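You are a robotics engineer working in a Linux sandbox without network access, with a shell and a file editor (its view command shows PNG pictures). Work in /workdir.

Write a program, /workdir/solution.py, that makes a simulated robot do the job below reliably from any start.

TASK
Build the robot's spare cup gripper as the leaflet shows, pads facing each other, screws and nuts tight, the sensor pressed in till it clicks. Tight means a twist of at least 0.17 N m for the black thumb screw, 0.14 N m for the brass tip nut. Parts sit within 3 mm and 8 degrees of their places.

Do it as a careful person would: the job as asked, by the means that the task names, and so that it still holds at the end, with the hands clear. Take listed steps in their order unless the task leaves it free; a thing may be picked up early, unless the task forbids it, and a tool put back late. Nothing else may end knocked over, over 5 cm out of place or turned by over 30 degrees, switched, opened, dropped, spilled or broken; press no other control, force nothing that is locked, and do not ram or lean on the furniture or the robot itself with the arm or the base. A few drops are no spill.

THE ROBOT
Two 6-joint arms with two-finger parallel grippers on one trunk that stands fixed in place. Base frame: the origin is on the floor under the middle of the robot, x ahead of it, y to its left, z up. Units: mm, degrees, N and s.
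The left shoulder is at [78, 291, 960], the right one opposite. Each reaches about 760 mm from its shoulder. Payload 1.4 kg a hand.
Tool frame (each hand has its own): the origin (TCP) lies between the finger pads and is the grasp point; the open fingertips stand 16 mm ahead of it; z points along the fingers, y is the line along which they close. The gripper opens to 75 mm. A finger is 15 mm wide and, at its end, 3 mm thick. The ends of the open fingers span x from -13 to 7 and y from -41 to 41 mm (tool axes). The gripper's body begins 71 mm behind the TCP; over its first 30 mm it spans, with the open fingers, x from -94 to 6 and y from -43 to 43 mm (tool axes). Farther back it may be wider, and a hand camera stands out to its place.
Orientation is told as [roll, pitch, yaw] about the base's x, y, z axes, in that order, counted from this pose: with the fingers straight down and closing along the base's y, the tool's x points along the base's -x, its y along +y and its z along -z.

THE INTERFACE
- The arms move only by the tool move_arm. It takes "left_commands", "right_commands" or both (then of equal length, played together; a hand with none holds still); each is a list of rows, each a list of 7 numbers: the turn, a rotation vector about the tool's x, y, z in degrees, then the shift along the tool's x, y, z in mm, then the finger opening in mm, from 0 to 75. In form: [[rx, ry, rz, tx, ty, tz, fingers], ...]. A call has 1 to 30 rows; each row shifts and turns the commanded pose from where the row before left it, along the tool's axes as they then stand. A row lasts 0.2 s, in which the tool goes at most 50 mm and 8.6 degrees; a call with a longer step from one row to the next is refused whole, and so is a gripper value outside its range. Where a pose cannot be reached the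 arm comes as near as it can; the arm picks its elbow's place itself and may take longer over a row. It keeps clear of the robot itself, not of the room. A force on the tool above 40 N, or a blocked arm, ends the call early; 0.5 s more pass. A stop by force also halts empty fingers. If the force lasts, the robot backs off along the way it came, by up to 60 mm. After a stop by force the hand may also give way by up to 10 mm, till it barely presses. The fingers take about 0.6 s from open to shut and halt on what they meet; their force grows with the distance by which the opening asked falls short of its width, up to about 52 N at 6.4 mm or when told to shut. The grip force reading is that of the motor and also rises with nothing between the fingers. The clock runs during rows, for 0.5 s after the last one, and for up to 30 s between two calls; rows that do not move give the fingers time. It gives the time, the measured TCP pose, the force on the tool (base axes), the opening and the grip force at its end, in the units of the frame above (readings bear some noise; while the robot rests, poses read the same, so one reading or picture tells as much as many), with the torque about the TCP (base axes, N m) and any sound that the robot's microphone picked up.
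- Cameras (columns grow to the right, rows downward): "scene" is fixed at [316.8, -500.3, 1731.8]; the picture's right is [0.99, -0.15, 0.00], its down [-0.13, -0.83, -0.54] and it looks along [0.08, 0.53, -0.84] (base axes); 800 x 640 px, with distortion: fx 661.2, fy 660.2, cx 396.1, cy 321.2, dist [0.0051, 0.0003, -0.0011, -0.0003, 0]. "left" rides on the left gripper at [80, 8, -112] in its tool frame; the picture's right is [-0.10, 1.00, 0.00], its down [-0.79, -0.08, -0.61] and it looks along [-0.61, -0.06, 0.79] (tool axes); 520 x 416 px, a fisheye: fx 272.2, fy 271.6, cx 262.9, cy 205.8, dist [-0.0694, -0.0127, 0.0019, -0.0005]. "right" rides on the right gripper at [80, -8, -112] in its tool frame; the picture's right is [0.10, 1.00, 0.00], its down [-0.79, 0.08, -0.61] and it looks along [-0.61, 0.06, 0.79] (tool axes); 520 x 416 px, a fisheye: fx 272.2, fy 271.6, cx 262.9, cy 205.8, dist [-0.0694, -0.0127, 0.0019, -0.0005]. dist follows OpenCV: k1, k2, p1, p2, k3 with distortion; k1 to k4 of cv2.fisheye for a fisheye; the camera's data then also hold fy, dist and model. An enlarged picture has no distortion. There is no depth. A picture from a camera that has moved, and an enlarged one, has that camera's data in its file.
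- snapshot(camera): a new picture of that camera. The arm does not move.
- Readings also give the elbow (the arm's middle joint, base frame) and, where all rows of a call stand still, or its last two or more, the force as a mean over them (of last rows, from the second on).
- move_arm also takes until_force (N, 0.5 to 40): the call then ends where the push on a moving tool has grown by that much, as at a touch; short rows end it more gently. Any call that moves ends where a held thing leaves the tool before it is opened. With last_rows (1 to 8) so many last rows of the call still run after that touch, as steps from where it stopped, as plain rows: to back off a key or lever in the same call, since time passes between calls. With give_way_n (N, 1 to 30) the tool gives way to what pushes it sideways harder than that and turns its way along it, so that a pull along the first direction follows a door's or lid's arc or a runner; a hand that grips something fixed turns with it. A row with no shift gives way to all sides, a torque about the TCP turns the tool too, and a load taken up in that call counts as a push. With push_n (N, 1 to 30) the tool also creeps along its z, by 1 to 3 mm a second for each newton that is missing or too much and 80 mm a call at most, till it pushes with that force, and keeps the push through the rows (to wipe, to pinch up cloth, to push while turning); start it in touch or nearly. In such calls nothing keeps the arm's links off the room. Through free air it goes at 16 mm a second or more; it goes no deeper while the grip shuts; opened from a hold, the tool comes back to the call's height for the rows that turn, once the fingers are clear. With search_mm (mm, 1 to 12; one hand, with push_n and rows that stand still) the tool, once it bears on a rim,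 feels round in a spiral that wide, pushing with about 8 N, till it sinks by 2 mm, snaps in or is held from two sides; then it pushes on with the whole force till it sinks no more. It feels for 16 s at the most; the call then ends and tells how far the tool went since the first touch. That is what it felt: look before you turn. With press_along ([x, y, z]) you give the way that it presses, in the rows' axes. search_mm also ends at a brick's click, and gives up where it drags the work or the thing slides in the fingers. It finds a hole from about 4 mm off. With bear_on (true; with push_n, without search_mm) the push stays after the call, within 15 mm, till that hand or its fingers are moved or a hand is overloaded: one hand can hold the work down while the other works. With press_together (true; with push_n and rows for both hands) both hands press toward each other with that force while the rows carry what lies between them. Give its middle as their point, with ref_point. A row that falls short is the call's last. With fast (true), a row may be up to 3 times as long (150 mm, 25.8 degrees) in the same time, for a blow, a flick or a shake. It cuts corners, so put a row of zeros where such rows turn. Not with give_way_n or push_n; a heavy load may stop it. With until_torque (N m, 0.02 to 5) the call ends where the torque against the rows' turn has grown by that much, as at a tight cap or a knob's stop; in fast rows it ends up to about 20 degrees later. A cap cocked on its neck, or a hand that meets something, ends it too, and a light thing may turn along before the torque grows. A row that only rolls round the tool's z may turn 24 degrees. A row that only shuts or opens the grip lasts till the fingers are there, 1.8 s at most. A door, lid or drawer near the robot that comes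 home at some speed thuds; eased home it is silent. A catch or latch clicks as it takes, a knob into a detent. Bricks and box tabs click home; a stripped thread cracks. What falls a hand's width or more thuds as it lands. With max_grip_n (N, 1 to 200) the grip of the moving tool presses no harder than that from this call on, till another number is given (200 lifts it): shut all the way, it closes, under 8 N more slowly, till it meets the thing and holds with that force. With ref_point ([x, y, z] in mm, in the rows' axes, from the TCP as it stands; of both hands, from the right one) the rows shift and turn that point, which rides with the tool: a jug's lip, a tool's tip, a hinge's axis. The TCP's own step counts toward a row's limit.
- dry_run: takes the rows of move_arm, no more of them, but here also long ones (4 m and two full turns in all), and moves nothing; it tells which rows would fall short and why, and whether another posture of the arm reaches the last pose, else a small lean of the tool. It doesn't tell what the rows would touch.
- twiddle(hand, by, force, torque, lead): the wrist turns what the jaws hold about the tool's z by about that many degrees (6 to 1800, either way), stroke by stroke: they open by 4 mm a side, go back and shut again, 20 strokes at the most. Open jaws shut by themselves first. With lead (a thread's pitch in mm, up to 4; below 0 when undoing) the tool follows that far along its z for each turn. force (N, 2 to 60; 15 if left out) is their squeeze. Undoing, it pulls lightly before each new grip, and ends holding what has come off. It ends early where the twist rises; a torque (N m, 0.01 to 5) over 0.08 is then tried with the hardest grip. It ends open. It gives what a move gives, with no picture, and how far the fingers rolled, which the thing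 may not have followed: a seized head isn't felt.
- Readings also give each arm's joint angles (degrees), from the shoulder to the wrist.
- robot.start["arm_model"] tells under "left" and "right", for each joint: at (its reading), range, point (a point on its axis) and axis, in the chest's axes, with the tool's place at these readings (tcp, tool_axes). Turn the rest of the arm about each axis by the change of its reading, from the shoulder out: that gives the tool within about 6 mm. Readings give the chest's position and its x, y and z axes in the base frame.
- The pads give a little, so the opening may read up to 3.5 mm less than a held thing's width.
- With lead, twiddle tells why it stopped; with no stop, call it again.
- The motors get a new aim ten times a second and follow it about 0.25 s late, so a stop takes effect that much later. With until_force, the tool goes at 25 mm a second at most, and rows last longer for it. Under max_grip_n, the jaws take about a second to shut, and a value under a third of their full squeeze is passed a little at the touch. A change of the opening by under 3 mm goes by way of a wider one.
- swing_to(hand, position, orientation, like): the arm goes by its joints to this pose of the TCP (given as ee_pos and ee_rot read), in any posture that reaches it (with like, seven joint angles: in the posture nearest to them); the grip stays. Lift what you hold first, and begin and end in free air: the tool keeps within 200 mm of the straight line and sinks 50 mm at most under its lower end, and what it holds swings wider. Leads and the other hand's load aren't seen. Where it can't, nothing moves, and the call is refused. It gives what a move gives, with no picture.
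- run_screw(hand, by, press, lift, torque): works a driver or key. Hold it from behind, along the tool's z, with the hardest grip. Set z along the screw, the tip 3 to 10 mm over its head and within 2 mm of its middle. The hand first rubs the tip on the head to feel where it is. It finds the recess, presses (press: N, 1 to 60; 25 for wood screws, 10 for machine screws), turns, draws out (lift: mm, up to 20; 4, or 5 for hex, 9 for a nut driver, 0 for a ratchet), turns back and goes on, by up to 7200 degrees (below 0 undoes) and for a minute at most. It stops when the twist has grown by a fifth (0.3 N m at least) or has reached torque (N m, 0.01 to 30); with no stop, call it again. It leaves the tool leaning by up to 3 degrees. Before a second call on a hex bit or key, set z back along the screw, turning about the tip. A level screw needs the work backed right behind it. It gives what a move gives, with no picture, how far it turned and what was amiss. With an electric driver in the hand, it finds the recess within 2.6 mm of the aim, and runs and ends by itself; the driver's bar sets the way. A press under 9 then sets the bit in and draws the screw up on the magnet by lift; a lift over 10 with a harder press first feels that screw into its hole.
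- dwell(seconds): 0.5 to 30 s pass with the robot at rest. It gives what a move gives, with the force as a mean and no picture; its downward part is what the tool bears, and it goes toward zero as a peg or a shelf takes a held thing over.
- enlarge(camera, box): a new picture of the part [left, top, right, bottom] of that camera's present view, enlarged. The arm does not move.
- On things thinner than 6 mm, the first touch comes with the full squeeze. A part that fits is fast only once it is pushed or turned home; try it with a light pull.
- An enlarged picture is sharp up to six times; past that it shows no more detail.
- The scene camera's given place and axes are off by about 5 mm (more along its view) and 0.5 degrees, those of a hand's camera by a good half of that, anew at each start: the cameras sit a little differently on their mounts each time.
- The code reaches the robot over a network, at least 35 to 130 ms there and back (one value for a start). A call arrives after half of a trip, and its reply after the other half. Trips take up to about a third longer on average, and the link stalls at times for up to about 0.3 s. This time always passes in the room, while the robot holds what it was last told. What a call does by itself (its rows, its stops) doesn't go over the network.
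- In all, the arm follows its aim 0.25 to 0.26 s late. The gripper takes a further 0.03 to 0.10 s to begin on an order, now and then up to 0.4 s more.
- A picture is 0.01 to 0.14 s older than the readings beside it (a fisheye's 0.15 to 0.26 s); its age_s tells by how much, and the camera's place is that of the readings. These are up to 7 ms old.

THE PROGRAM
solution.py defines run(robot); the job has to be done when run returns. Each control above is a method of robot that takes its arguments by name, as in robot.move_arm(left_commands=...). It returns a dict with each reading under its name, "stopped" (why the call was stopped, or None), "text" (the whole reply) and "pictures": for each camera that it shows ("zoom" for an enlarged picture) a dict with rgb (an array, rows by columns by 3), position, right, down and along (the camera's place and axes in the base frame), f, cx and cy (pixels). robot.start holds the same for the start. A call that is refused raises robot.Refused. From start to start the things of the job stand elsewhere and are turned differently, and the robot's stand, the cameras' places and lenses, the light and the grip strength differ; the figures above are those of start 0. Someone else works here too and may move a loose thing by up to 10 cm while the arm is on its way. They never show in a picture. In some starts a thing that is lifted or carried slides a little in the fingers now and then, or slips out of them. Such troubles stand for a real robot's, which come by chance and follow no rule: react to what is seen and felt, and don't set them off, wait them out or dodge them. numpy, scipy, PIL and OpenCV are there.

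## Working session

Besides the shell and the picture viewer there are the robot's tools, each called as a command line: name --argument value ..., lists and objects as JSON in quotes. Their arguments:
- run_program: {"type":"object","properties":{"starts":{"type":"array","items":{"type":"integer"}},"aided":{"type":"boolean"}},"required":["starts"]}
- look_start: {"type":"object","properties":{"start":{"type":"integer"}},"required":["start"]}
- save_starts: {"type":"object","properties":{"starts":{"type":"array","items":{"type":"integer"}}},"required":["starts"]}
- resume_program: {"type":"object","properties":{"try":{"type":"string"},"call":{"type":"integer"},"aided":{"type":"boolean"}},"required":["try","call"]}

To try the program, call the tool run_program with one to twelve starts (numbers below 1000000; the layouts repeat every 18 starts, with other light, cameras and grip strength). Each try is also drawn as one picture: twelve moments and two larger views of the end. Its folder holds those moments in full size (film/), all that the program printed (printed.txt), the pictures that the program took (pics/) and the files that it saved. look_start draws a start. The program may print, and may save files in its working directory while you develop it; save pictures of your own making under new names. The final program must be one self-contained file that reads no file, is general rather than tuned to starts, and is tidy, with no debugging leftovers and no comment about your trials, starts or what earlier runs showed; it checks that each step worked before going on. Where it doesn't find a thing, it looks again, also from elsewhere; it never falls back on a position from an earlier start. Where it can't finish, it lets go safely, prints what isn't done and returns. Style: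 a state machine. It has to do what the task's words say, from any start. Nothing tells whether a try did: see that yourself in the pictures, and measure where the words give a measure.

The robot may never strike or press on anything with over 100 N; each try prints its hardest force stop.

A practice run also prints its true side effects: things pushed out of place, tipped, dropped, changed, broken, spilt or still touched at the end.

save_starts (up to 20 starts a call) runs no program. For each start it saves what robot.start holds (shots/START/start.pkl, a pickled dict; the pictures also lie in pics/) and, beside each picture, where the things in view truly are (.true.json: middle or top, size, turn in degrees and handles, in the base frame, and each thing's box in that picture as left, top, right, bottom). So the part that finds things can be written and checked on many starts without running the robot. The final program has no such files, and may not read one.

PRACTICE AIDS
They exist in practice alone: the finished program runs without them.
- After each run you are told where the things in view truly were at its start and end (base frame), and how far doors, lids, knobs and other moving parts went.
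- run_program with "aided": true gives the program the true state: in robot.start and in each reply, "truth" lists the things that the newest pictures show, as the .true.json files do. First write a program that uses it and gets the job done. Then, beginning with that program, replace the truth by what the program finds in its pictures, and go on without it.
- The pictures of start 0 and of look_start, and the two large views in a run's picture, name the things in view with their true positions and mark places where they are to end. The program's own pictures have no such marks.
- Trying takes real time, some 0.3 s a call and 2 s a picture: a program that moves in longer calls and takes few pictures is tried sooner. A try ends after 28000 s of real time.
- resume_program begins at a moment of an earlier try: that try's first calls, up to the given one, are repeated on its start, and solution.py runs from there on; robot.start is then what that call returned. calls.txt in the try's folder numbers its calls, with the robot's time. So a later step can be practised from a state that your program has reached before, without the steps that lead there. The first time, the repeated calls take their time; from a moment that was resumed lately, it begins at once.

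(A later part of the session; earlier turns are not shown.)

```bash
cd /workdir && cat src/m6_arm.py
```

```text
from m2_kin import *
from m4_parts import *
from m5_vision import *


# ----------------------------------------------------------------------------
# One arm. Tool poses are true ones unless they are called commands.
# ----------------------------------------------------------------------------

class Setback(Exception):
    """Something did not go as planned; the state machine tries again."""


def camera_of(picture):
    axes = np.transpose([picture["right"], picture["down"], picture["along"]])
    return pose(picture["position"], Rotation.from_matrix(axes).as_matrix())


def box_round(lens, local, smallest):
    """The part of a camera's whole picture that shows these points of the camera's frame."""
    slopes = local[:, :2] / np.maximum(local[:, 2:], 5.0)
    if lens["model"] == "fisheye":
        radius = np.maximum(norm(slopes), 1e-6)
        angle = np.minimum(np.arctan(radius), 1.05)
        slopes = slopes * (angle * np.polyval(np.r_[lens["dist"][::-1], 1], angle ** 2) / radius)[:, None]
    size = np.array(np.shape(lens["rgb"])[1::-1])
    pixels = np.clip(slopes * lens["f"] + (lens["cx"], lens["cy"]), 0, size)
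    half = np.minimum(np.maximum(np.ptp(pixels, axis=0), smallest), size) / 2
    centre = np.clip((pixels.min(0) + pixels.max(0)) / 2, half, size - half)
    return [int(round(value)) for value in np.r_[centre - half, centre + half]]


class Arm:
    WIDEST = 75.0
    BERTH = 22.0
    CEILING = TABLE + 330
    FOLDED = np.array([0.0, -18, 116, 72, 90, 0])
    FRICTION = np.array([0.06, 0.26, 0.12, 0.58, 0.52, 0.57])
    LAG = np.array([0, 0, 0, 0.3, 0.3, 0.3])
    STIFFNESS = np.array([3.0, 7, 6, 0.16, 0.15, 0.11])
    ONSET = np.array([0.15, 0.3, 0.3, 0.62, 0.6, 0.62])
    BACKLASH = np.array([0.156, 0.07, 0, 0.03, 0.08, 0.058])

    def __init__(self, cell, side):
        start = cell.robot.start
        self.cell, self.side = cell, side
        self.chain = Chain(start["arm_model"][side], np.array(start["chest position"]))
        self.lens = start["pictures"][side]
        self.joints = np.zeros(6)
        self.read(start)
        self.aim, self.corrections = self.reading, 0
        self.asked = self.WIDEST
        self.mount = inv(self.reading) @ camera_of(self.lens)
        self.calibration = Calibration(self.chain, self.mount)
        self.calibrated = False
        self.trim = np.eye(4)
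        self.held, self.grasp = None, None
        self.failures = []
        self.parked = self.FOLDED + (-45, 0, 0, 0, 0, 0)

    def read(self, reply):
        side = self.side
        axes = Rotation.from_euler("xyz", reply[side + "_ee_rot"], degrees=True).as_matrix() @ FINGERS_DOWN
        self.reading = pose(reply[side + "_ee_pos"], axes)
        self.motors = np.array(reply[side + "_joint angles"], float)[Chain.MOVING]
        finer = self.chain.inverse(self.reading)[0][0]
        if np.abs(finer - self.motors).max() < 1:
            self.motors = finer
        self.joints = np.clip(self.joints, self.motors - self.BACKLASH, self.motors + self.BACKLASH)
        self.torque = np.array(reply[side + "_wrist_torque"], float)
        self.opening = float(reply[side + "_opening"])

    def tool_at(self, joints):
        return self.trim @ self.calibration.camera(joints) @ inv(self.mount)

    def tool(self):
        return self.tool_at(self.joints)

    def command_for(self, tool):
        command = tool
        for _ in range(3):
            joints = self.chain.inverse(command)[0][0]
            command = tool @ inv(self.tool_at(joints)) @ self.chain.forward(joints)[0]
        return command

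    def joints_for(self, tool):
        """The joint angles that come nearest to this tool pose."""
        joints = self.chain.inverse(self.command_for(tool))[0][0]
        return np.clip(joints, self.chain.limits[:, 0] + 1, self.chain.limits[:, 1] - 1)

    def joints_off(self, tool, shift):
        """Joint angles for a tool pose shifted by so much, drawn in as far as it takes to keep the elbow bent."""
        inward = unit((self.chain.base - tool[:3, 3]) * (1, 1, 0))
        for draw in np.arange(0, norm(shift) + 8, 8):
            joints = self.joints_for(shifted(tool, shift + inward * draw))
            if joints[2] > 32:
                break
        return joints

    def wariness(self, tools):
        """How often a step has lately failed near each of these tool poses."""
        return sum(((norm(tools[:, :3, 3] - failed[:3, 3]) < 50) & (np.einsum("nij,ij->n", tools[:, :3, :3], failed[:3, :3]) > 2.85)
                    for failed in self.failures), np.zeros(len(tools)))

    def solids(self, tool, opening=None):
        solids = [(jaws_shape(round(self.opening if opening is None else opening)), tool), (wrist_shape(), tool)]
        return solids + ([(self.held.kind.shape, tool @ self.grasp)] if self.held else [])

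    def links(self, joints):
        """A rough shape of the arm from its foot to its wrist."""
        shape, points = Shape("arm"), self.chain.forward(joints)[1]
        points[0, 2] -= 40
        for ends in zip(points[:4], points[1:]):
            shape.hull(np.vstack([end + 36 * grid(*[(-1, 1)] * 3) for end in ends]))
        return shape

    def jaws(self):
        """The jaws as they hide things; pads that press on a part don't hide its sides."""
        return jaws_shape(round(self.opening + (2.6 if self.held else 0)))

    def blockers(self):
        tool = self.tool()
        return [(self.jaws(), tool, 0.8), (wrist_shape(), tool, -3), (self.links(self.joints), np.eye(4), 0)]

    # Moving

    def play(self, commands, rest=2, **options):
        """Send one row for each command. Returns why the arm stopped early, or None."""
        rows = []
        for command in commands:
            for piece in self.line_to(command, 49.0, sharpest=25.5 if "fast" in options else 8.5):
                change, self.aim = step_of(inv(self.aim) @ piece), piece
                rows.append([*map(float, change[3:]), *map(float, change[:3]), self.asked])
        rows += [[0.0] * 6 + [self.asked]] * rest
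        for first in range(0, len(rows), 30):
            reply = self.cell.call("move_arm", **{self.side + "_commands": rows[first:first + 30]}, **options)
            if reply["stopped"] or "out of reach" in reply["text"]:
                self.aim, self.corrections = self.reading, 0
                return reply["stopped"] or "out of reach"
        return None

    def line_to(self, command, pace=20.0, start=None, sharpest=7.0):
        start = self.aim if start is None else start
        distance, angle = gap(start, command)
        count = int(np.ceil(max(distance / pace, angle / sharpest, 1e-3)))
        return [blend(start, command, (k + 1) / count) for k in range(count)]

    def shift(self, by, pace=20.0, **options):
        return self.play(self.line_to(shifted(self.aim, by), pace), **options)

    def lead(self, change):
        """How far past their goal the joints have to be sent for friction to let them move by this much."""
        lead = self.FRICTION * np.sign(change)
        for _ in range(12):
            lead = self.FRICTION * np.tanh((change + lead) / self.ONSET)
        return lead

    def steer(self, tool, pace=15.0, free=True, **options):
        """Go straight to a tool pose, allowing for backlash and friction. free: nothing is touched on the way."""
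        way = self.chain.inverse(self.line_to(self.command_for(tool), pace, self.chain.forward(self.joints)[0]))[0]
        way += self.BACKLASH * np.tanh((way - self.joints) / 0.04)
        stopped = self.play([self.chain.forward(motors)[0] for motors in way + self.lead(way - self.motors)], **options)
        if free and not stopped:
            self.correct_aim(way[-1])
        return stopped

    def correct_aim(self, expected):
        """The motors' aim is not told; where they come to rest in free air shows it."""
        share = max(0.2, 1 / (1.6 + self.corrections))
        self.aim = self.chain.forward(self.chain.inverse(self.aim)[0][0] + share * (self.motors - expected))[0]
        self.corrections += 1

    def miss(self, tool, points):
        """How far the worst of these points of the tool lies from where it should; height counts less."""
        return norm((apply(tool, points) - apply(self.tool(), points)) * (1, 1, 0.4)).max()

    def settle(self, tool, within=0.7, tries=4, points=((0, 0, 10),), pace=15.0):
        for _ in range(tries):
            if self.miss(tool, points) < within and gap(self.tool(), tool)[1] < max(within, 0.9):
                break
            self.steer(tool, pace)

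    def circle(self, tool, centre, by, drift, opening, **options):
        """Set the jaws, then turn from a tool pose about the vertical through a drifting point; the wrist is sent ahead."""
        shares = np.linspace(0, 1, int(abs(by) / 16) + 3)
        shares = 0.7 * shares + 0.3 * (0.5 - 0.5 * np.cos(np.pi * shares))
        tools = [shifted(turned, share * drift) for share, turned in zip(shares, orbit(tool, centre, by * shares))]
        way = self.chain.inverse([self.command_for(tool) for tool in tools])[0]
        rates = np.gradient(way, axis=0)[1:]
        sent = way[1:] + self.lead(rates)
        sent[:-1] += rates[:-1] * self.LAG
        self.asked = float(opening)
        return self.play([self.aim] + [self.chain.forward(joints)[0] for joints in sent], 1, fast=True, **options)

    def press(self, joints, force):
        """Send the soft joints as far past these angles as it takes to push down with this force."""
        tool, points, axes = self.chain.forward(joints)
        moments = (axes * np.cross(apply(tool, (0, 0, 10)) - points, -UP * force)).sum(1) / 1000
        return self.play(self.line_to(self.chain.forward(joints + moments / self.STIFFNESS)[0], 3.0))

    def relax(self):
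        """Stop pushing on whatever the hand is caught in."""
        self.play([self.reading])

    def rise(self, height, pace=6.0):
        self.steer(shifted(self.tool(), UP * height), pace, free=False)

    def set_jaws(self, opening, **options):
        self.asked = float(np.clip(opening, 0, self.WIDEST))
        self.play([], rest=2, **options)

    def room_at(self, tool, opening=None):
        return self.cell.room(self.solids(tool, opening), self.BERTH + 4, self.held)

    def berths(self, tools, opening=None):
        """The room that is wanted at each pose of a way: less near its ends."""
        ramps = [min(self.room_at(tools[k], opening), 8) - 2 + 0.5 * norm((tools - tools[k])[:, :2, 3]) for k in (0, -1)]
        return np.minimum(self.BERTH, np.minimum(*ramps))

    def lack(self, way, opening):
        """How much room a way lacks where it is narrowest."""
        tools = np.array([self.tool_at(joints) for joints in way])
        return max(0.0, (self.berths(tools, opening) - [self.room_at(tool, opening) for tool in tools]).max())

    def level_route(self, goal, height):
        """Joint angles on a way up to this height, across and down to the goal."""
        ladders = []
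        for joints in (self.joints, goal):
            tool = self.tool_at(joints)
            rises = np.arange(height - tool[2, 3], 0, -35.0)[::-1]
            ladders.append([joints] + [self.joints_off(tool, UP * rise) for rise in rises])
        up, down = ladders
        return up[:-1] + list(stepped(up[-1], down[-1])) + down[-2::-1]

    def low_route(self, goal, floor):
        """Joint angles on a way that keeps a held part low and off the table's edge, so that it won't go far if it falls."""
        tools, housing = np.array([self.tool_at(joints) for joints in stepped(self.joints, goal, 1.5)]), self.cell.housing
        shares = np.linspace(0, 1, len(tools))
        outward = apply(inv(housing), tools[:, :3, 3])[:, 1].clip(0)
        shifts = np.outer((outward - outward[0] * (1 - shares) ** 3 - outward[-1] * shares ** 3).clip(0), -housing[:3, 1])
        stations = np.array([shifted(tool, shift) for tool, shift in zip(tools, shifts)])
        berths = 1.15 * self.berths(stations)
        heights = np.minimum(self.climb(stations, berths, floor), self.climb(stations[::-1], berths[::-1], floor)[::-1])
        shifts[:, 2] = [heights[max(k - 1, 0):k + 2].max() for k in range(len(tools))] - tools[:, 2, 3]
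        return [self.joints] + [self.joints_off(tool, shift) for tool, shift in zip(tools, shifts)] + [goal]

    def climb(self, stations, berths, floor):
        """The least heights, never falling, at which the tool clears the floor and gives these berths."""
        height, heights = stations[0, 2, 3], []
        for station, berth in zip(stations, berths):
            height = max(height, min(floor, stations[0, 2, 3] + 0.7 * norm((station - stations[0])[:2, 3])))
            while height < self.CEILING and self.room_at(shifted(station, UP * (height - station[2, 3]))) < berth:
                height += 8
            heights.append(height)
        return np.array(heights)

    def swing(self, goal, opening=None):
        """Go to these joint angles, over whatever stands in the way."""
        self.cell.make_way(self)
        self.asked = self.asked if opening is None else float(min(opening, self.WIDEST))
        widest = self.opening if self.held else max(self.opening, self.asked)
        lowest = min(self.tool()[2, 3], self.tool_at(goal)[2, 3])
        if norm((self.tool() - self.tool_at(goal))[:2, 3]) > 60:
            hanging = self.tool()[2, 3] - min(apply(frame, shape.corners())[:, 2].min() for shape, frame in self.solids(self.tool()))
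            tallest = max([kind.height for kind in KINDS if self.cell.loose(kind) or self.cell.lacking(kind)], default=0)
            lowest = max(lowest, TABLE + tallest + 12 + hanging)
        best, routes = None, [(self.low_route, lowest)] * bool(self.held)
        for route, height in routes + [(self.level_route, height) for height in [lowest, *np.arange(lowest + 25, self.CEILING, 30)]]:
            way = route(goal, height)
            lack = self.lack(way, widest)
            if best is None or lack < best[1] - 1:
                best = way, lack
            if lack < 1:
                break
        commands = [self.aim]
        for joints in best[0][1:]:
            commands += self.line_to(self.chain.forward(joints)[0], 8.0, commands[-1])
        if stopped := self.play(thinned(commands, 32 if self.held else 44), rest=3):
            raise Setback("the %s arm was stopped on its way: %s" % (self.side, stopped))
        self.corrections = 0
        self.correct_aim(goal - self.lead(goal - best[0][-2]))

    def travel(self, tool, opening=None, within=2.0):
        if gap(self.tool(), tool)[0] > 80:
            self.trim = np.eye(4)
        self.swing(self.joints_for(tool), opening)
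        if within:
            self.settle(tool, within, 2)

    # Looking

    def view(self, points, margin=8.0):
        """An enlarged picture of these points and so much round them."""
        camera = self.tool() @ self.mount
        local = apply(inv(camera), points)
        local = np.vstack([local + corner for corner in grid((-margin, margin), (-margin, margin), (0,))])
        reply = self.cell.call("enlarge", camera=self.side, box=box_round(self.lens, local, 87))
        return View(reply["pictures"]["zoom"], camera, [(self.jaws(), inv(self.mount), 0.8)])

    def viewpoints(self, target, distances, slants):
        """Tool poses within reach, and their joint angles, from which the camera sees a point past the fingers."""
        heading = np.degrees(np.arctan2(*(target - self.chain.base)[1::-1]))
        lean, swing, roll, distance, slant = grid(np.arange(-30, 76, 15), span(40, 20), span(100, 25), distances, slants).T
        tools = (flat(yaw=heading) @ turns(np.outer(lean, (0, -1, 0))) @ turns(np.outer(swing, (1, 0, 0)))
                 @ turns(np.outer(roll, UP)) @ pose(axes=FINGERS_DOWN))
        seen = self.mount[:3, 3] + distance[:, None] * turns(np.outer(slant, (0, -1, 0)))[:, :3, 2]
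        tools[:, :3, 3] = target - np.einsum("nij,nj->ni", tools[:, :3, :3], seen)
        joints, spare = self.chain.inverse(tools)
        usable = (spare > 7) & (joints[:, 2] > 42)
        return tools[usable], joints[usable]


def stepped(start, goal, fineness=1.0):
    """Joint angles in small steps from one posture to another."""
    count = int(np.ceil(fineness * np.abs((goal - start) / (3, 4, 4, 8, 8, 12)).max() + 1e-3))
    return np.linspace(start, goal, count + 1)


def thinned(commands, pace):
    """Rows as long as allowed along a finely stepped way, with a gentle start and end."""
    kept, last = [], commands[0]
    left = np.r_[np.cumsum([gap(a, b)[0] for a, b in zip(commands, commands[1:])][::-1])[::-1], 0]
    for k in range(1, len(commands) - 1):
        distance, angle = gap(last, commands[k + 1])
        if angle > 8.4 or distance > min(pace, 16 + 0.5 * min(left[k], left[0] - left[k])):
            last = commands[k]
            kept.append(last)
    return kept + commands[-1:]
```

```bash
cd /workdir && cat src/m9_plan.py && grep -n "leanings" -B3 -A14 src/m4_parts.py
```

```text
from m8_finder import *


# ----------------------------------------------------------------------------
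# Planning: which arm holds a part how, and where it sets it down on the way if one hold will not do
# ----------------------------------------------------------------------------

class Hold:
    """A way to hold a kind of part: the tool's pose in the part's frame."""

    def __init__(self, kind, tool, width, cost, rough):
        self.kind, self.tool, self.width, self.cost, self.rough = kind, tool, width, cost, rough

    def fits(self):
        return all(clearance(shape, self.tool, self.kind.shape, np.eye(4), 3) > 0.5
                   for shape in (jaws_shape(self.width + (8 if self.rough else 3)), wrist_shape()))


def pitched(point, heading, pitch, depth):
    """The tool's pose for closing on a point; slanting fingers take it nearer to their leading corner."""
    return flat(*point, heading) @ spin(y=pitch) @ pose(axes=FINGERS_DOWN) @ flat(2.5 * np.sin(np.radians(2 * pitch)), 0, depth - 16)


@functools.lru_cache(None)
def holds_of(kind):
    """Each grip at every pitch."""
    holds, pitches = [], [-55, -45, -35, -25, *range(-170, 181, 10)]
    for grip in kind.grips + kind.rough_grips:
        (point, heading, width, depths), rough = grip, grip in kind.rough_grips
        for side, pitch, depth in itertools.product((0,) if kind.round else (0, 180), pitches, depths):
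            cost = 0.25 * (depths[0] - depth) + 0.03 * norm(np.subtract(point, kind.grips[0][0]))
            holds.append(Hold(kind, pitched(point, heading + side, pitch, depth), width, cost + 2.5 * rough, rough))
    return holds


def makeshift_holds(cell, part):
    """Holds with level jaws from all round, however the part lies; those that meet its faces squarely cost least."""
    kind, holds, across = part.kind, [], span(38, 1)
    between_pads = grid((-4, 0, 4), across, (4, 8, 12, 15))
    for point in {point for point, *_ in kind.grips + kind.rough_grips} | {tuple(kind.weight_centre)}:
        angles = grid(np.arange(0, 360, 10), span(60, 12), (7, 2))
        tools = np.array([pitched(apply(part.frame, point), *choice) for choice in angles])
        within_reach = np.minimum(*(cell.strain(arm, tools, 60) for arm in cell.arms)) < np.inf
        for tool, depth in zip(inv(part.frame) @ tools[within_reach], angles[within_reach, 2]):
            solid = (kind.shape.distance(apply(tool, between_pads)) < 0).reshape(3, len(across), -1).any(2)
            if solid.any(1).all():
                sides = np.array([across[row][[0, -1]] for row in solid])
                width, skew = int(np.ptp(sides)) + 1, np.ptp(sides, axis=0).max()
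                cost = 0.04 * width + skew + 0.06 * norm(point - kind.weight_centre) + 0.2 * (7 - depth)
                if width < 62 and skew < 6:
                    holds.append(Hold(kind, tool @ flat(y=(sides.min() + sides.max()) / 2), width, 2.5 + cost, True))
    return holds


class Access:
    """How a hand comes in and leaves: so much wider than the part, and so far along the slant of its fingers."""

    def __init__(self, spare, slant=0.0):
        self.spare, self.slant = spare, slant

    def way(self, tool):
        return UP - self.slant * tool[:3, 2] * (1, 1, 0)


ROOMY, NARROW, SLANTING, SNUG = Access(12), Access(7), Access(7, 1.2), Access(6)


class Move:
    """One arm takes a part from one pose to another, which is a seat or a place on the table."""

    def __init__(self, part, arm, hold, access, start, end, seat, cost):
        self.part, self.arm, self.hold, self.access = part, arm, hold, access
        self.start, self.end, self.seat, self.cost = start, end, seat, cost


class Planner:
    """A graph of places and of holds by an arm; an edge is a tool pose, checked for room only when it is wanted."""

    RELAY = 2.5

    def __init__(self, cell, parts, seats, access=ROOMY, makeshift=False):
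        self.cell, self.parts, self.seats, self.access, self.makeshift = cell, parts, seats, access, makeshift
        self.kind, self.edges = parts[0].kind, []
        self.holds = holds_of(self.kind) + (makeshift_holds(cell, parts[0]) if makeshift else [])
        self.places = [self.levelled(part.frame) for part in self.parts]
        self.places += [shifted(seat.home(cell.housing), UP * seat.rest) for seat in seats]
        self.ends = len(self.places)
        self.connect(range(len(self.parts)), 0.5, 60)
        self.connect(range(len(self.parts), self.ends), 1.0, seats[0].top + 25)

    def levelled(self, frame):
        """A round part's pose, turned about its axis so that the jaws close level if it lies."""
        lying = self.kind.round and abs(frame[2, 2]) < 0.9
        return frame @ flat(yaw=np.degrees(np.arctan2(frame[2, 1], frame[2, 0]))) if lying else frame

    def connect(self, numbers, care, rise, extra=0.0):
        """Add the edges of some places."""
        hold_tools, hold_costs, rough = (np.array([getattr(hold, key) for hold in self.holds]) for key in ("tool", "cost", "rough"))
        local = self.kind.alike[:, None] @ hold_tools[None]
        for number in numbers:
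            place = self.places[number]
            heights = place[2] @ local
            usable = (heights[..., 2] < -0.25) & (np.abs(heights[..., 1]) < 0.35)
            if number >= len(self.parts):
                usable &= ~rough | (number >= self.ends and (abs(place[2, 2]) > 0.99 or self.makeshift))
                usable[np.arange(len(usable)) % (3 if self.kind.round else 1) > 0] = False
            alike, hold = np.nonzero(usable)
            lowest = [(heights[alike, hold] @ raised(shape.corners(), 1).T).min(1) for shape in (jaws_shape(20), wrist_shape())]
            floor = min(TABLE, apply(place, self.kind.shape.corners())[:, 2].min())
            clear = (lowest[0] > floor + 0.5) & (lowest[1] > floor + 6)
            alike, hold = alike[clear], hold[clear]
            tools = place @ local[alike, hold]
            for index, arm in enumerate(self.cell.arms):
                cost = care * self.cell.strain(arm, tools, rise) + hold_costs[hold] / 2 + extra + 0.01
                self.edges.append(np.c_[np.full(len(hold), number), 2 * hold + index, alike, cost, 0 * hold][cost < 50])

    def rests(self):
        """The ways to set the part down, each with its angle of tipping. A screw may be let topple over."""
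        on_its_head = self.kind is SCREW and any(tilt_of(part.frame) > 170 for part in self.parts)
        return self.kind.rests + [(self.kind.grounded(spin(y=100)), 16)] * on_its_head

    def add_relays(self, nearest=-150):
        """Add free spots on the table, with every way for the part to lie there."""
        cell, kind = self.cell, self.kind
        radius = min(norm(apply(kind.rests[0][0], kind.shape.corners())[:, :2]).max(), 60)
        pillar = Shape("pillar")
        pillar.block(circle(radius, count=12), 0, 40)
        spots = apply(cell.housing, grid(span(420, 30), np.arange(nearest, 160 - radius, 30), (-HOUSING_HEIGHT,)))
        spots = np.vstack([spots] + [np.r_[part.centre()[:2], TABLE] for part in self.parts if nearest < 0])
        rooms = np.array([min(clearance(pillar, pose(spot), *thing, 30) for thing in cell.standing(*self.near(spot)))
                          for spot in spots])
        left, right = (norm((spots - arm.chain.base)[:, :2]) for arm in cell.arms)
        wishes = [np.abs(far - wish) + share * norm(spots - cell.housing[:3, 3]) for far in (left, right)
                  for wish, share in ((270, 0.2), (400, 0.2), (520, 0.2), (430, -0.1))] + [np.maximum(left, right)]
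        spots = list(spots[np.unique([np.argmin(wish - 5 * rooms + 1e4 * (rooms < 10)) for wish in wishes])])
        if kind is COVER and "board" in cell.fixtures:
            spots += list(apply(cell.fixtures["board"][1], grid((-70, 0, 70), (0,), (16,))))
        for spot, (rest, tipping) in itertools.product(spots, self.rests()):
            if tipping > 15:
                first, lying = len(self.places), abs(rest[2, 2]) < 0.9
                self.places += [flat(*spot, yaw) @ rest for yaw in kind.yaws(rest, 20)]
                self.connect(range(first, len(self.places)), 0.5, 60, self.RELAY / 2 + lying * (1 + kind.round) + 10 / tipping)

    def near(self, spot):
        return [part for part in self.parts if norm((part.centre() - spot)[:2]) < 1]

    def crowding(self, number, node, frame):
        """What it costs that the hand has little room at a place, or a poor view of it."""
        hold, arm = self.holds[node // 2], self.cell.arms[node % 2]
        if not hold.fits:
            return np.inf
        tool, room = frame @ hold.tool, 8.0
        seated = len(self.parts) <= number < self.ends
        left_out = self.near(apply(frame, self.kind.shape.ball()[0])) + self.parts * (len(self.parts) == 1)
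        if number >= self.ends and self.cell.room([(self.kind.shape, shifted(frame, UP * 9))], 8, *left_out) < 7:
            return np.inf
        access = self.access if number < len(self.parts) else SNUG if seated else ROOMY
        wide = hold.width + access.spare
        for rise, opening in ((0, wide), (0, hold.width), (12, wide), (30, wide), (55, wide)):
            raised_tool = shifted(tool, access.way(tool) * rise)
            room = min(self.cell.room([(jaws_shape(opening), raised_tool)], room, *left_out, floor=False),
                       self.cell.room([(wrist_shape(), raised_tool)], room + 5, *left_out) - 5)
            if room < 0.8:
                return np.inf
        return 3 / room - 3 / 8 + self.blindness(arm, tool, frame, left_out, seated)

    def blindness(self, arm, tool, frame, left_out, seated):
        rise = UP * self.seats[0].entries[-1] * seated
        tool, corners = shifted(tool, rise), self.kind.shape.corners()
        points, eye = apply(frame, corners[::len(corners) // 24 + 1]) + rise, apply(tool, arm.mount[:3, 3])
        cost = 3 * np.any([hidden(points, eye, *thing, -2) for thing in self.cell.standing(*left_out)], 0).mean() ** 2
        if seated:
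            solids = arm.solids(tool, 20)[:2] + [(arm.links(arm.chain.inverse(tool)[0][0]), np.eye(4))]
            cost += 0.5 * np.any([hidden(points, self.cell.eye[:3, 3], *solid) for solid in solids], 0).mean()
            cost += (max(np.degrees(np.arcsin(unit(eye - tool[:3, 3])[2])) - 62, 0) / 18) ** 2
        return cost

    def easiest_pick(self):
        """What it costs at the least to pick up one of the parts."""
        edges, least = np.vstack(self.edges), np.inf
        edges = edges[edges[:, 0] < len(self.parts)]
        for (number, node, alike), cost in zip(edges[np.argsort(edges[:, 3]), :3].astype(int), np.sort(edges[:, 3])):
            if cost < least:
                least = min(least, cost + self.crowding(number, node, self.places[number] @ self.kind.alike[alike]))
        return least

    def best(self, direct=True):
        """The first move on the cheapest way from a part to a seat, or None."""
        edges = np.vstack(self.edges)
        self.edges = [edges]
        count, (place, node, alike) = len(self.places), edges[:, :3].astype(int).T
        source = place < len(self.parts)
        for _ in range(1500):
            reach, carried = np.full(count, np.inf), np.full(2 * len(self.holds), np.inf)
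            reach[len(self.parts):self.ends] = 0
            for _ in range(0 if count == self.ends else 3):
                np.minimum.at(carried, node, np.where(source, np.inf, reach[place] + edges[:, 3]))
                np.minimum.at(reach, place, carried[node] + edges[:, 3])
            fetched, ending = carried + np.inf, ~source if direct else place >= self.ends
            np.minimum.at(fetched, node, np.where(ending, reach[place] + edges[:, 3], np.inf))
            totals = np.where(source, fetched[node] + edges[:, 3], np.inf)
            if totals.min(initial=np.inf) == np.inf:
                break
            way = [totals.argmin()]
            for _ in range(count):
                way.append(np.argmin(np.where(ending & (node == node[way[-1]]), reach[place] + edges[:, 3], np.inf)))
                at, ending = place[way[-1]], ~source
                if at < self.ends:
                    break
                way.append(np.argmin(np.where(place == at, carried[node] + edges[:, 3], np.inf)))
            frames = [self.places[place[k]] @ self.kind.alike[alike[k]] for k in way]
            if edges[way, 4].all():
                seat = self.seats[at - len(self.parts)] if len(way) == 2 else None
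                hold, index = divmod(node[way[0]], 2)
                part, arm = self.parts[place[way[0]]], self.cell.arms[index]
                return Move(part, arm, self.holds[hold], self.access, *frames[:2], seat, totals.min())
            for k, frame in zip(way, frames):
                if not edges[k, 4]:
                    edges[k, 3:] += self.crowding(place[k], node[k], frame), 1
        return None


def plan(cell, seats):
    """The next move toward one of these seats, or None. A part that lies on the work comes first."""
    loose = cell.loose(seats[0].kind)
    first = [part for part in loose if part.centre()[2] > TABLE + 60][:1] or loose
    options = [(first, access, False) for access in (ROOMY, NARROW, SLANTING)]
    options += [([part], access, True) for access in (ROOMY, SLANTING) for part in first]
    for parts, access, makeshift in options:
        planner = Planner(cell, parts, seats, access, makeshift)
        move = planner.best()
        if (move is None or move.cost > Planner.RELAY + 1.5) and planner.easiest_pick() < np.inf:
            planner.add_relays()
            move = planner.best() or move
        if move:
            return move
    return None


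def foresee(cell, steps):
    """Note on each part how hard it will be to pick up when its turn comes, with the assembly grown so far."""
    real = cell.parts
    for seats in steps:
        ghosts = [Part(seat.kind, seat.home(cell.housing), 1.0) for seat in seats]
        parts, cell.parts = cell.loose(seats[0].kind), cell.parts + ghosts[1:]
        for part in parts:
            part.outlook = Planner(cell, [part], seats).easiest_pick()
        cell.parts = [part for part in cell.parts if part not in parts] + ghosts[:1]
    cell.parts = real


def plan_ahead(cell, later_steps):
    """A move that fetches a part from where the growing assembly would put it out of reach, or None."""
    for seats in later_steps:
        for part in cell.loose(seats[0].kind):
            if part.outlook > 5 and (planner := Planner(cell, [part], seats)).easiest_pick() < part.outlook - 3:
                planner.add_relays(nearest=30)
                if move := planner.best(direct=False):
                    return move
    return None


def plan_strokes(cell, seat):
    """The arm, the tool's pose and the clockwise stroke from it that turn a screw or nut soonest."""
    frame, angles, best = seat.frame(cell.housing), np.arange(0, -720, -10.0), (np.inf, None)
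    for hold in holds_of(seat.kind):
        if hold.tool[2, 2] > -0.3 or not hold.fits:
            continue
        tools = orbit(frame @ hold.tool, frame[:3, 3], angles)
        roomy = [cell.room([(jaws_shape(hold.width + 9), tool), (wrist_shape(), tool)], 4, seat.part) >= 3.5 for tool in tools[:36]]
        for arm in cell.arms:
            joints, spare = arm.chain.inverse(tools)
            smooth = np.abs(np.diff(joints, axis=0, prepend=joints[:1])).max(1) < 30
            for elbow in (60, 45, 30):
                usable = np.tile(roomy, 2) & smooth & (spare > 9) & (joints[:, 2] > elbow) & (cell.strain(arm, tools, 30) < np.inf)
                for first, last in np.flatnonzero(np.diff(np.r_[0, usable, 0])).reshape(-1, 2):
                    stroke = angles[first] - angles[last - 1]
                    cost = (110 / (stroke + 1e-3) + (60 - elbow) / 50 + 1 + hold.tool[2, 2] + hold.cost / 3
                            + 0.2 * (arm is not cell.working) + 0.3 * arm.wariness(tools[first:last]).mean())
                    if stroke > 20 and cost < best[0]:
                        best = cost, (arm, hold, tools[first], stroke)
    return best[1]
241-        return rests
242-
243-    @functools.cached_property
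244:    def leanings(self):
245-        """Poses at all tilts, for a part that has fallen against something."""
246:        leanings = []
247-        for tilt, yaw in grid(np.arange(0, 181, 15), np.arange(0, 360, 5)):
248-            frame = spin(y=tilt) @ flat(yaw=yaw)
249:            if all((self.alike[:, :3, :3] @ other[2, :3] @ frame[2, :3]).max() < (0.97 if self.round else 0.95) for other in leanings):
250:                leanings.append(self.grounded(frame))
251:        return leanings
252-
253-    def grounded(self, frame):
254-        """This pose, shifted till the part is centred over the origin and touches its level."""
255-        return shifted(frame, -np.r_[apply(frame, self.shape.ball()[0])[:2], apply(frame, self.shape.corners())[:, 2].min()])
256-
257-    def yaws(self, rest, pitch):
258-        """The turns of a resting part about the vertical that differ from one another."""
259-        if abs(rest[2, 2]) < 0.99:
260-            return np.arange(0, 360, pitch)
261-        return np.arange(0, 360 / self.turns if self.turns else 1, pitch)
262-
263-    def nearest(self, frame, other):
264-        """Of the poses that look like frame, the one that is turned least from the other."""
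265-        choices = frame @ self.alike
```

```bash
cd /workdir/dev && cat t7.py off.py && export OMP_NUM_THREADS=1 && (time python t12.py) 2>&1 | cut -c1-220 | tail -120
```

```text
from off import *
import time
ims=[]
def view_of(a,n):
    r=[r for r in fits(rundir(a)) if any(v['n']==n for v in r['views'])][-1]; d=revive(r,Rep(rundir(a))); return [v for v in d['views'] if v.n==n][0]
def add(V,K,fr,txt):
    im=up(over(V,[(K.shape,np.eye(4))],fr)); k=420/max(im.shape); im=cv2.resize(im,None,fx=k,fy=k,interpolation=cv2.INTER_AREA); o=np.zeros((420,420,3),np.uint8); o[:im.shape[0],:im.shape[1]]=im[:420,:420]; cv2.putText(o,txt,(3,14),0,.5,(0,255,255)); ims.append(o)
if __name__=='__main__':
  print([(k.name,len(k.leanings)) for k in m.KINDS])
  for a,n in (('040s187',361),('040s182',284),('040s188',639)):
    job,nm,R=load(a,n); c=job.cell; h=job.handling; d=[d for d in refit_data(a,n,'cover')]
    if not d: print(a,'none'); continue
    t=time.time(); P=[m.shifted(h.seat.frame(c.housing),m.UP*e) for e in h.seat.entries]
    f=m.search(d[-1]['views'],d[-1]['group'],m.perched(m.COVER,P),6,(4,3,3,4,4,5),d[-1]['blockers'],keep=5)
    print(a,round(f.score,2),m.step_of(m.inv(c.housing)@f.frame),time.time()-t); add(d[-1]['views'][1],m.COVER,f.frame,a)
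  for a,lo,hi,K in (('040s190',1150,1165,m.PAD),('040s186',832,836,m.PAD),('040s189',85,125,m.PINION),('039s176',88,130,m.PINION),('039s169',161,175,m.RACK)):
    job,nm,R=load(a,lo); c=job.cell; c.lost=[m.Part(K,np.eye(4),0)]; c.doubted=[]; ns=sorted({r['views'][0]['n'] for r in fits(rundir(a)) if r['name']==K.name and lo<=r['views'][0]['n']<=hi})
    print(a,ns)
    for n in ns[:3]:
        c.parts=[p for p in c.parts if p.seat or p.kind is not K]; V=view_of(a,n); t=time.time(); spot=V.at_height(V.size/2,750); S=m.Scan(c,V,spot)
        for patch in S.patches()[:2]:
            p=S.identify(patch,[K]); print('  ',n,p and (p.centre().round(),round(m.tilt_of(p.frame)),round(p.score,2),p.sway),round(time.time()-t,1))
            if p and len(ims)<9: add(V,K,p.frame,'%s %d'%(a,n))
  ims+=[ims[0]*0]*(-len(ims)%3); cv2.imwrite('/workdir/view/m.png',np.vstack([np.hstack(ims[i:i+3]) for i in range(0,len(ims),3)]))
"""Load a checkpoint offline; replay recorded pictures."""
from util import *
import glob,json,harness
from sf import picmap,rundir,fits
M=harness.mods(); m=M[0]
class Rep:
    class Refused(Exception): pass
    def __init__(s,run): s.pm=picmap(run); s.n=0
    def pic(s,n):
        f=s.pm[n]; j=json.load(open(f[:-4]+'.json')); j['rgb']=cv2.imread(f)[...,::-1].copy(); return j
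    def enlarge(s,camera,box):
        s.n=min(k for k in s.pm if k>s.n); return dict(text='',stopped=None,pictures=dict(zoom=s.pic(s.n)))
def load(a,n):
    run=rundir(a); R=Rep(run); fixed={'robot':R}
    for k in m.KINDS+[m.BOARD]: fixed['k'+k.name]=k; fixed['s'+k.name]=k.shape
    for s in (m.HOUSING,m.CRADLE,m.LEAFLET): fixed['s'+s.name]=s
    class U(pickle.Unpickler):
        def persistent_load(s,k): return fixed[k]
    fs=sorted(glob.glob(run+'/ck_*.pkl'),key=lambda f:int(f.split('ck_')[1].split('_')[0]))
    f=[f for f in fs if int(f.split('ck_')[1].split('_')[0])<=n][-1]
    job,nm,R.n=U(open(f,'rb')).load(); harness.upgrade(job,m); return job,nm,R
SH={k.name:k.shape for k in m.KINDS+[m.BOARD]}; SH.update({s.name:s for s in (m.HOUSING,m.CRADLE,m.LEAFLET,m.platform_shape(),m.wrist_shape())})
def refit_data(a,n,name=None):
    """The recorded fits that use picture n: views, group, start frame, slack, blockers, result."""
    run=rundir(a); R=Rep(run); out=[]
    for r in fits(run):
        if any(v['n']==n for v in r['views']) and name in (None,r['name']): out.append(revive(r,R))
    return out
def revive(r,R):
    V=[]
    for v in r['views']:
        sc=[]
        for nm,p,g,b in v['screens']:
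            if b is None: s=SH[nm]
            else: s=m.Shape(nm); s.blocks=b
            sc.append((s,p,g))
        V.append(m.View(R.pic(v['n']),v['camera'],sc)); V[-1].n=v['n']
    return dict(r,views=V,group=[(SH[s],p) for s,p in r['group']],blockers=[(SH[s],p,g) for s,p,g in r['blockers']])
def over(v,group,frame,blockers=(),im=None,col=(0,255,0),sp=6,z=1):
    im=cv2.resize(v.rgb[...,::-1],None,fx=z,fy=z,interpolation=cv2.INTER_CUBIC) if im is None else im
    for p in m.Outline(v,group,frame,blockers,sp).pixels(frame): cv2.circle(im,tuple(int(((c+.5)*z-.5)*16) for c in p),14,col,-1,cv2.LINE_AA,4)
    return im
def up(im): return np.ascontiguousarray(im[::-1,::-1]) if im.shape[0]==im.shape[1] else im
[('dowel', array([333., -44., 759.]), 0, 0.6, 0.4), ('dowel', array([298., -79., 759.]), 0, 0.6, 0.4), ('cover', array([673., 273., 755.]), 0, np.float64(0.75), 0.4)]
cover 5846 0 47 0.66 465 45039
cover 5846 180 -43 0.75 363 50065
399 0.3 [('cover', array([665., 271., 755.]), 180, np.float64(0.75), 0.4)]
cover 4326 121 145 0.16 133 -7018
cover 4264 134 173 0.26 63 -1342
cover 4028 76 115 0.13 89 -6430
cover 3965 107 -154 0.12 37 -4246
cover 3693 44 87 0.11 91 -6690
cover 3339 46 -54 0.21 247 -4629
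cover 3339 56 -21 0.42 122 4391
cover 3339 138 23 0.37 142 2939
cover 3339 74 -82 0.12 53 -4315
cover 3339 109 90 0.11 233 -9614
cover 3339 124 26 0.6 245 15816
cover 3339 27 -80 0.28 191 -971
cover 3339 133 70 0.36 100 1891
cover 3338 161 112 0.39 75 2623
cover 3338 133 6 0.17 138 -5171
cover 3338 46 -82 0.14 179 -7179
cover 3331 32 -94 0.21 135 -3333
cover 3320 76 -41 0.07 147 -9333
cover 3299 56 -65 0.39 89 2823
cover 2916 84 120 0.22 93 -2365
cover 2630 85 -145 0.28 89 -487
cover 2526 104 106 0.2 70 -2061
401 16.6 [('cover', array([190., -90., 837.]), 124, np.float64(0.6), 10.0)]
cover 5850 0 47 0.66 465 45540
cover 5850 180 -37 0.75 363 50357
404 0.2 [('cover', array([665., 271., 755.]), 180, np.float64(0.75), 0.4)]
[('pinion', array([598., 436., 744.]), 0, np.float64(0.76), 0.4)]
73 1.5 [('pinion', array([409.,  37., 750.]), 35, np.float64(0.83), 10.0), ('pinion', array([368.,  37., 750.]), 35, np.float64(0.82), 10.0), ('pinion', array([ 385., -109.,  764.]), 33, np.float64(0.92), 10.0)]
74 1.8 [('pinion', array([413.,  36., 750.]), 35, np.float64(0.81), 10.0), ('pinion', array([369.,  37., 750.]), 35, np.float64(0.82), 10.0)]
75 1.0 [('pinion', array([ 386., -109.,  764.]), 33, np.float64(0.92), 10.0)]
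76 1.8 [('pinion', array([370.,  37., 750.]), 35, np.float64(0.83), 10.0)]
77 0.4 [('pinion', array([ 384., -109.,  764.]), 33, np.float64(0.92), 10.0), ('pinion', array([ 408., -168.,  764.]), 32, np.float64(0.86), 10.0)]
79 0.1 [('pinion', array([597., 436., 744.]), 0, np.float64(0.75), 0.4)]
80 1.7 [('pinion', array([411.,  36., 750.]), 35, np.float64(0.8), 10.0), ('pinion', array([426.,  36., 750.]), 35, np.float64(0.81), 10.0), ('pinion', array([369.,  37., 750.]), 35, np.float64(0.81), 10.0)]
82 0.9 [('pinion', array([368.,  37., 750.]), 35, np.float64(0.82), 10.0)]
83 3.4 [('pinion', array([407.,  37., 750.]), 35, np.float64(0.81), 10.0), ('pinion', array([368.,  37., 750.]), 35, np.float64(0.81), 10.0), ('pinion', array([ 386., -109.,  764.]), 33, np.float64(0.91), 10.0)]

real	0m50.229s
user	0m49.892s
sys	0m0.504s
```

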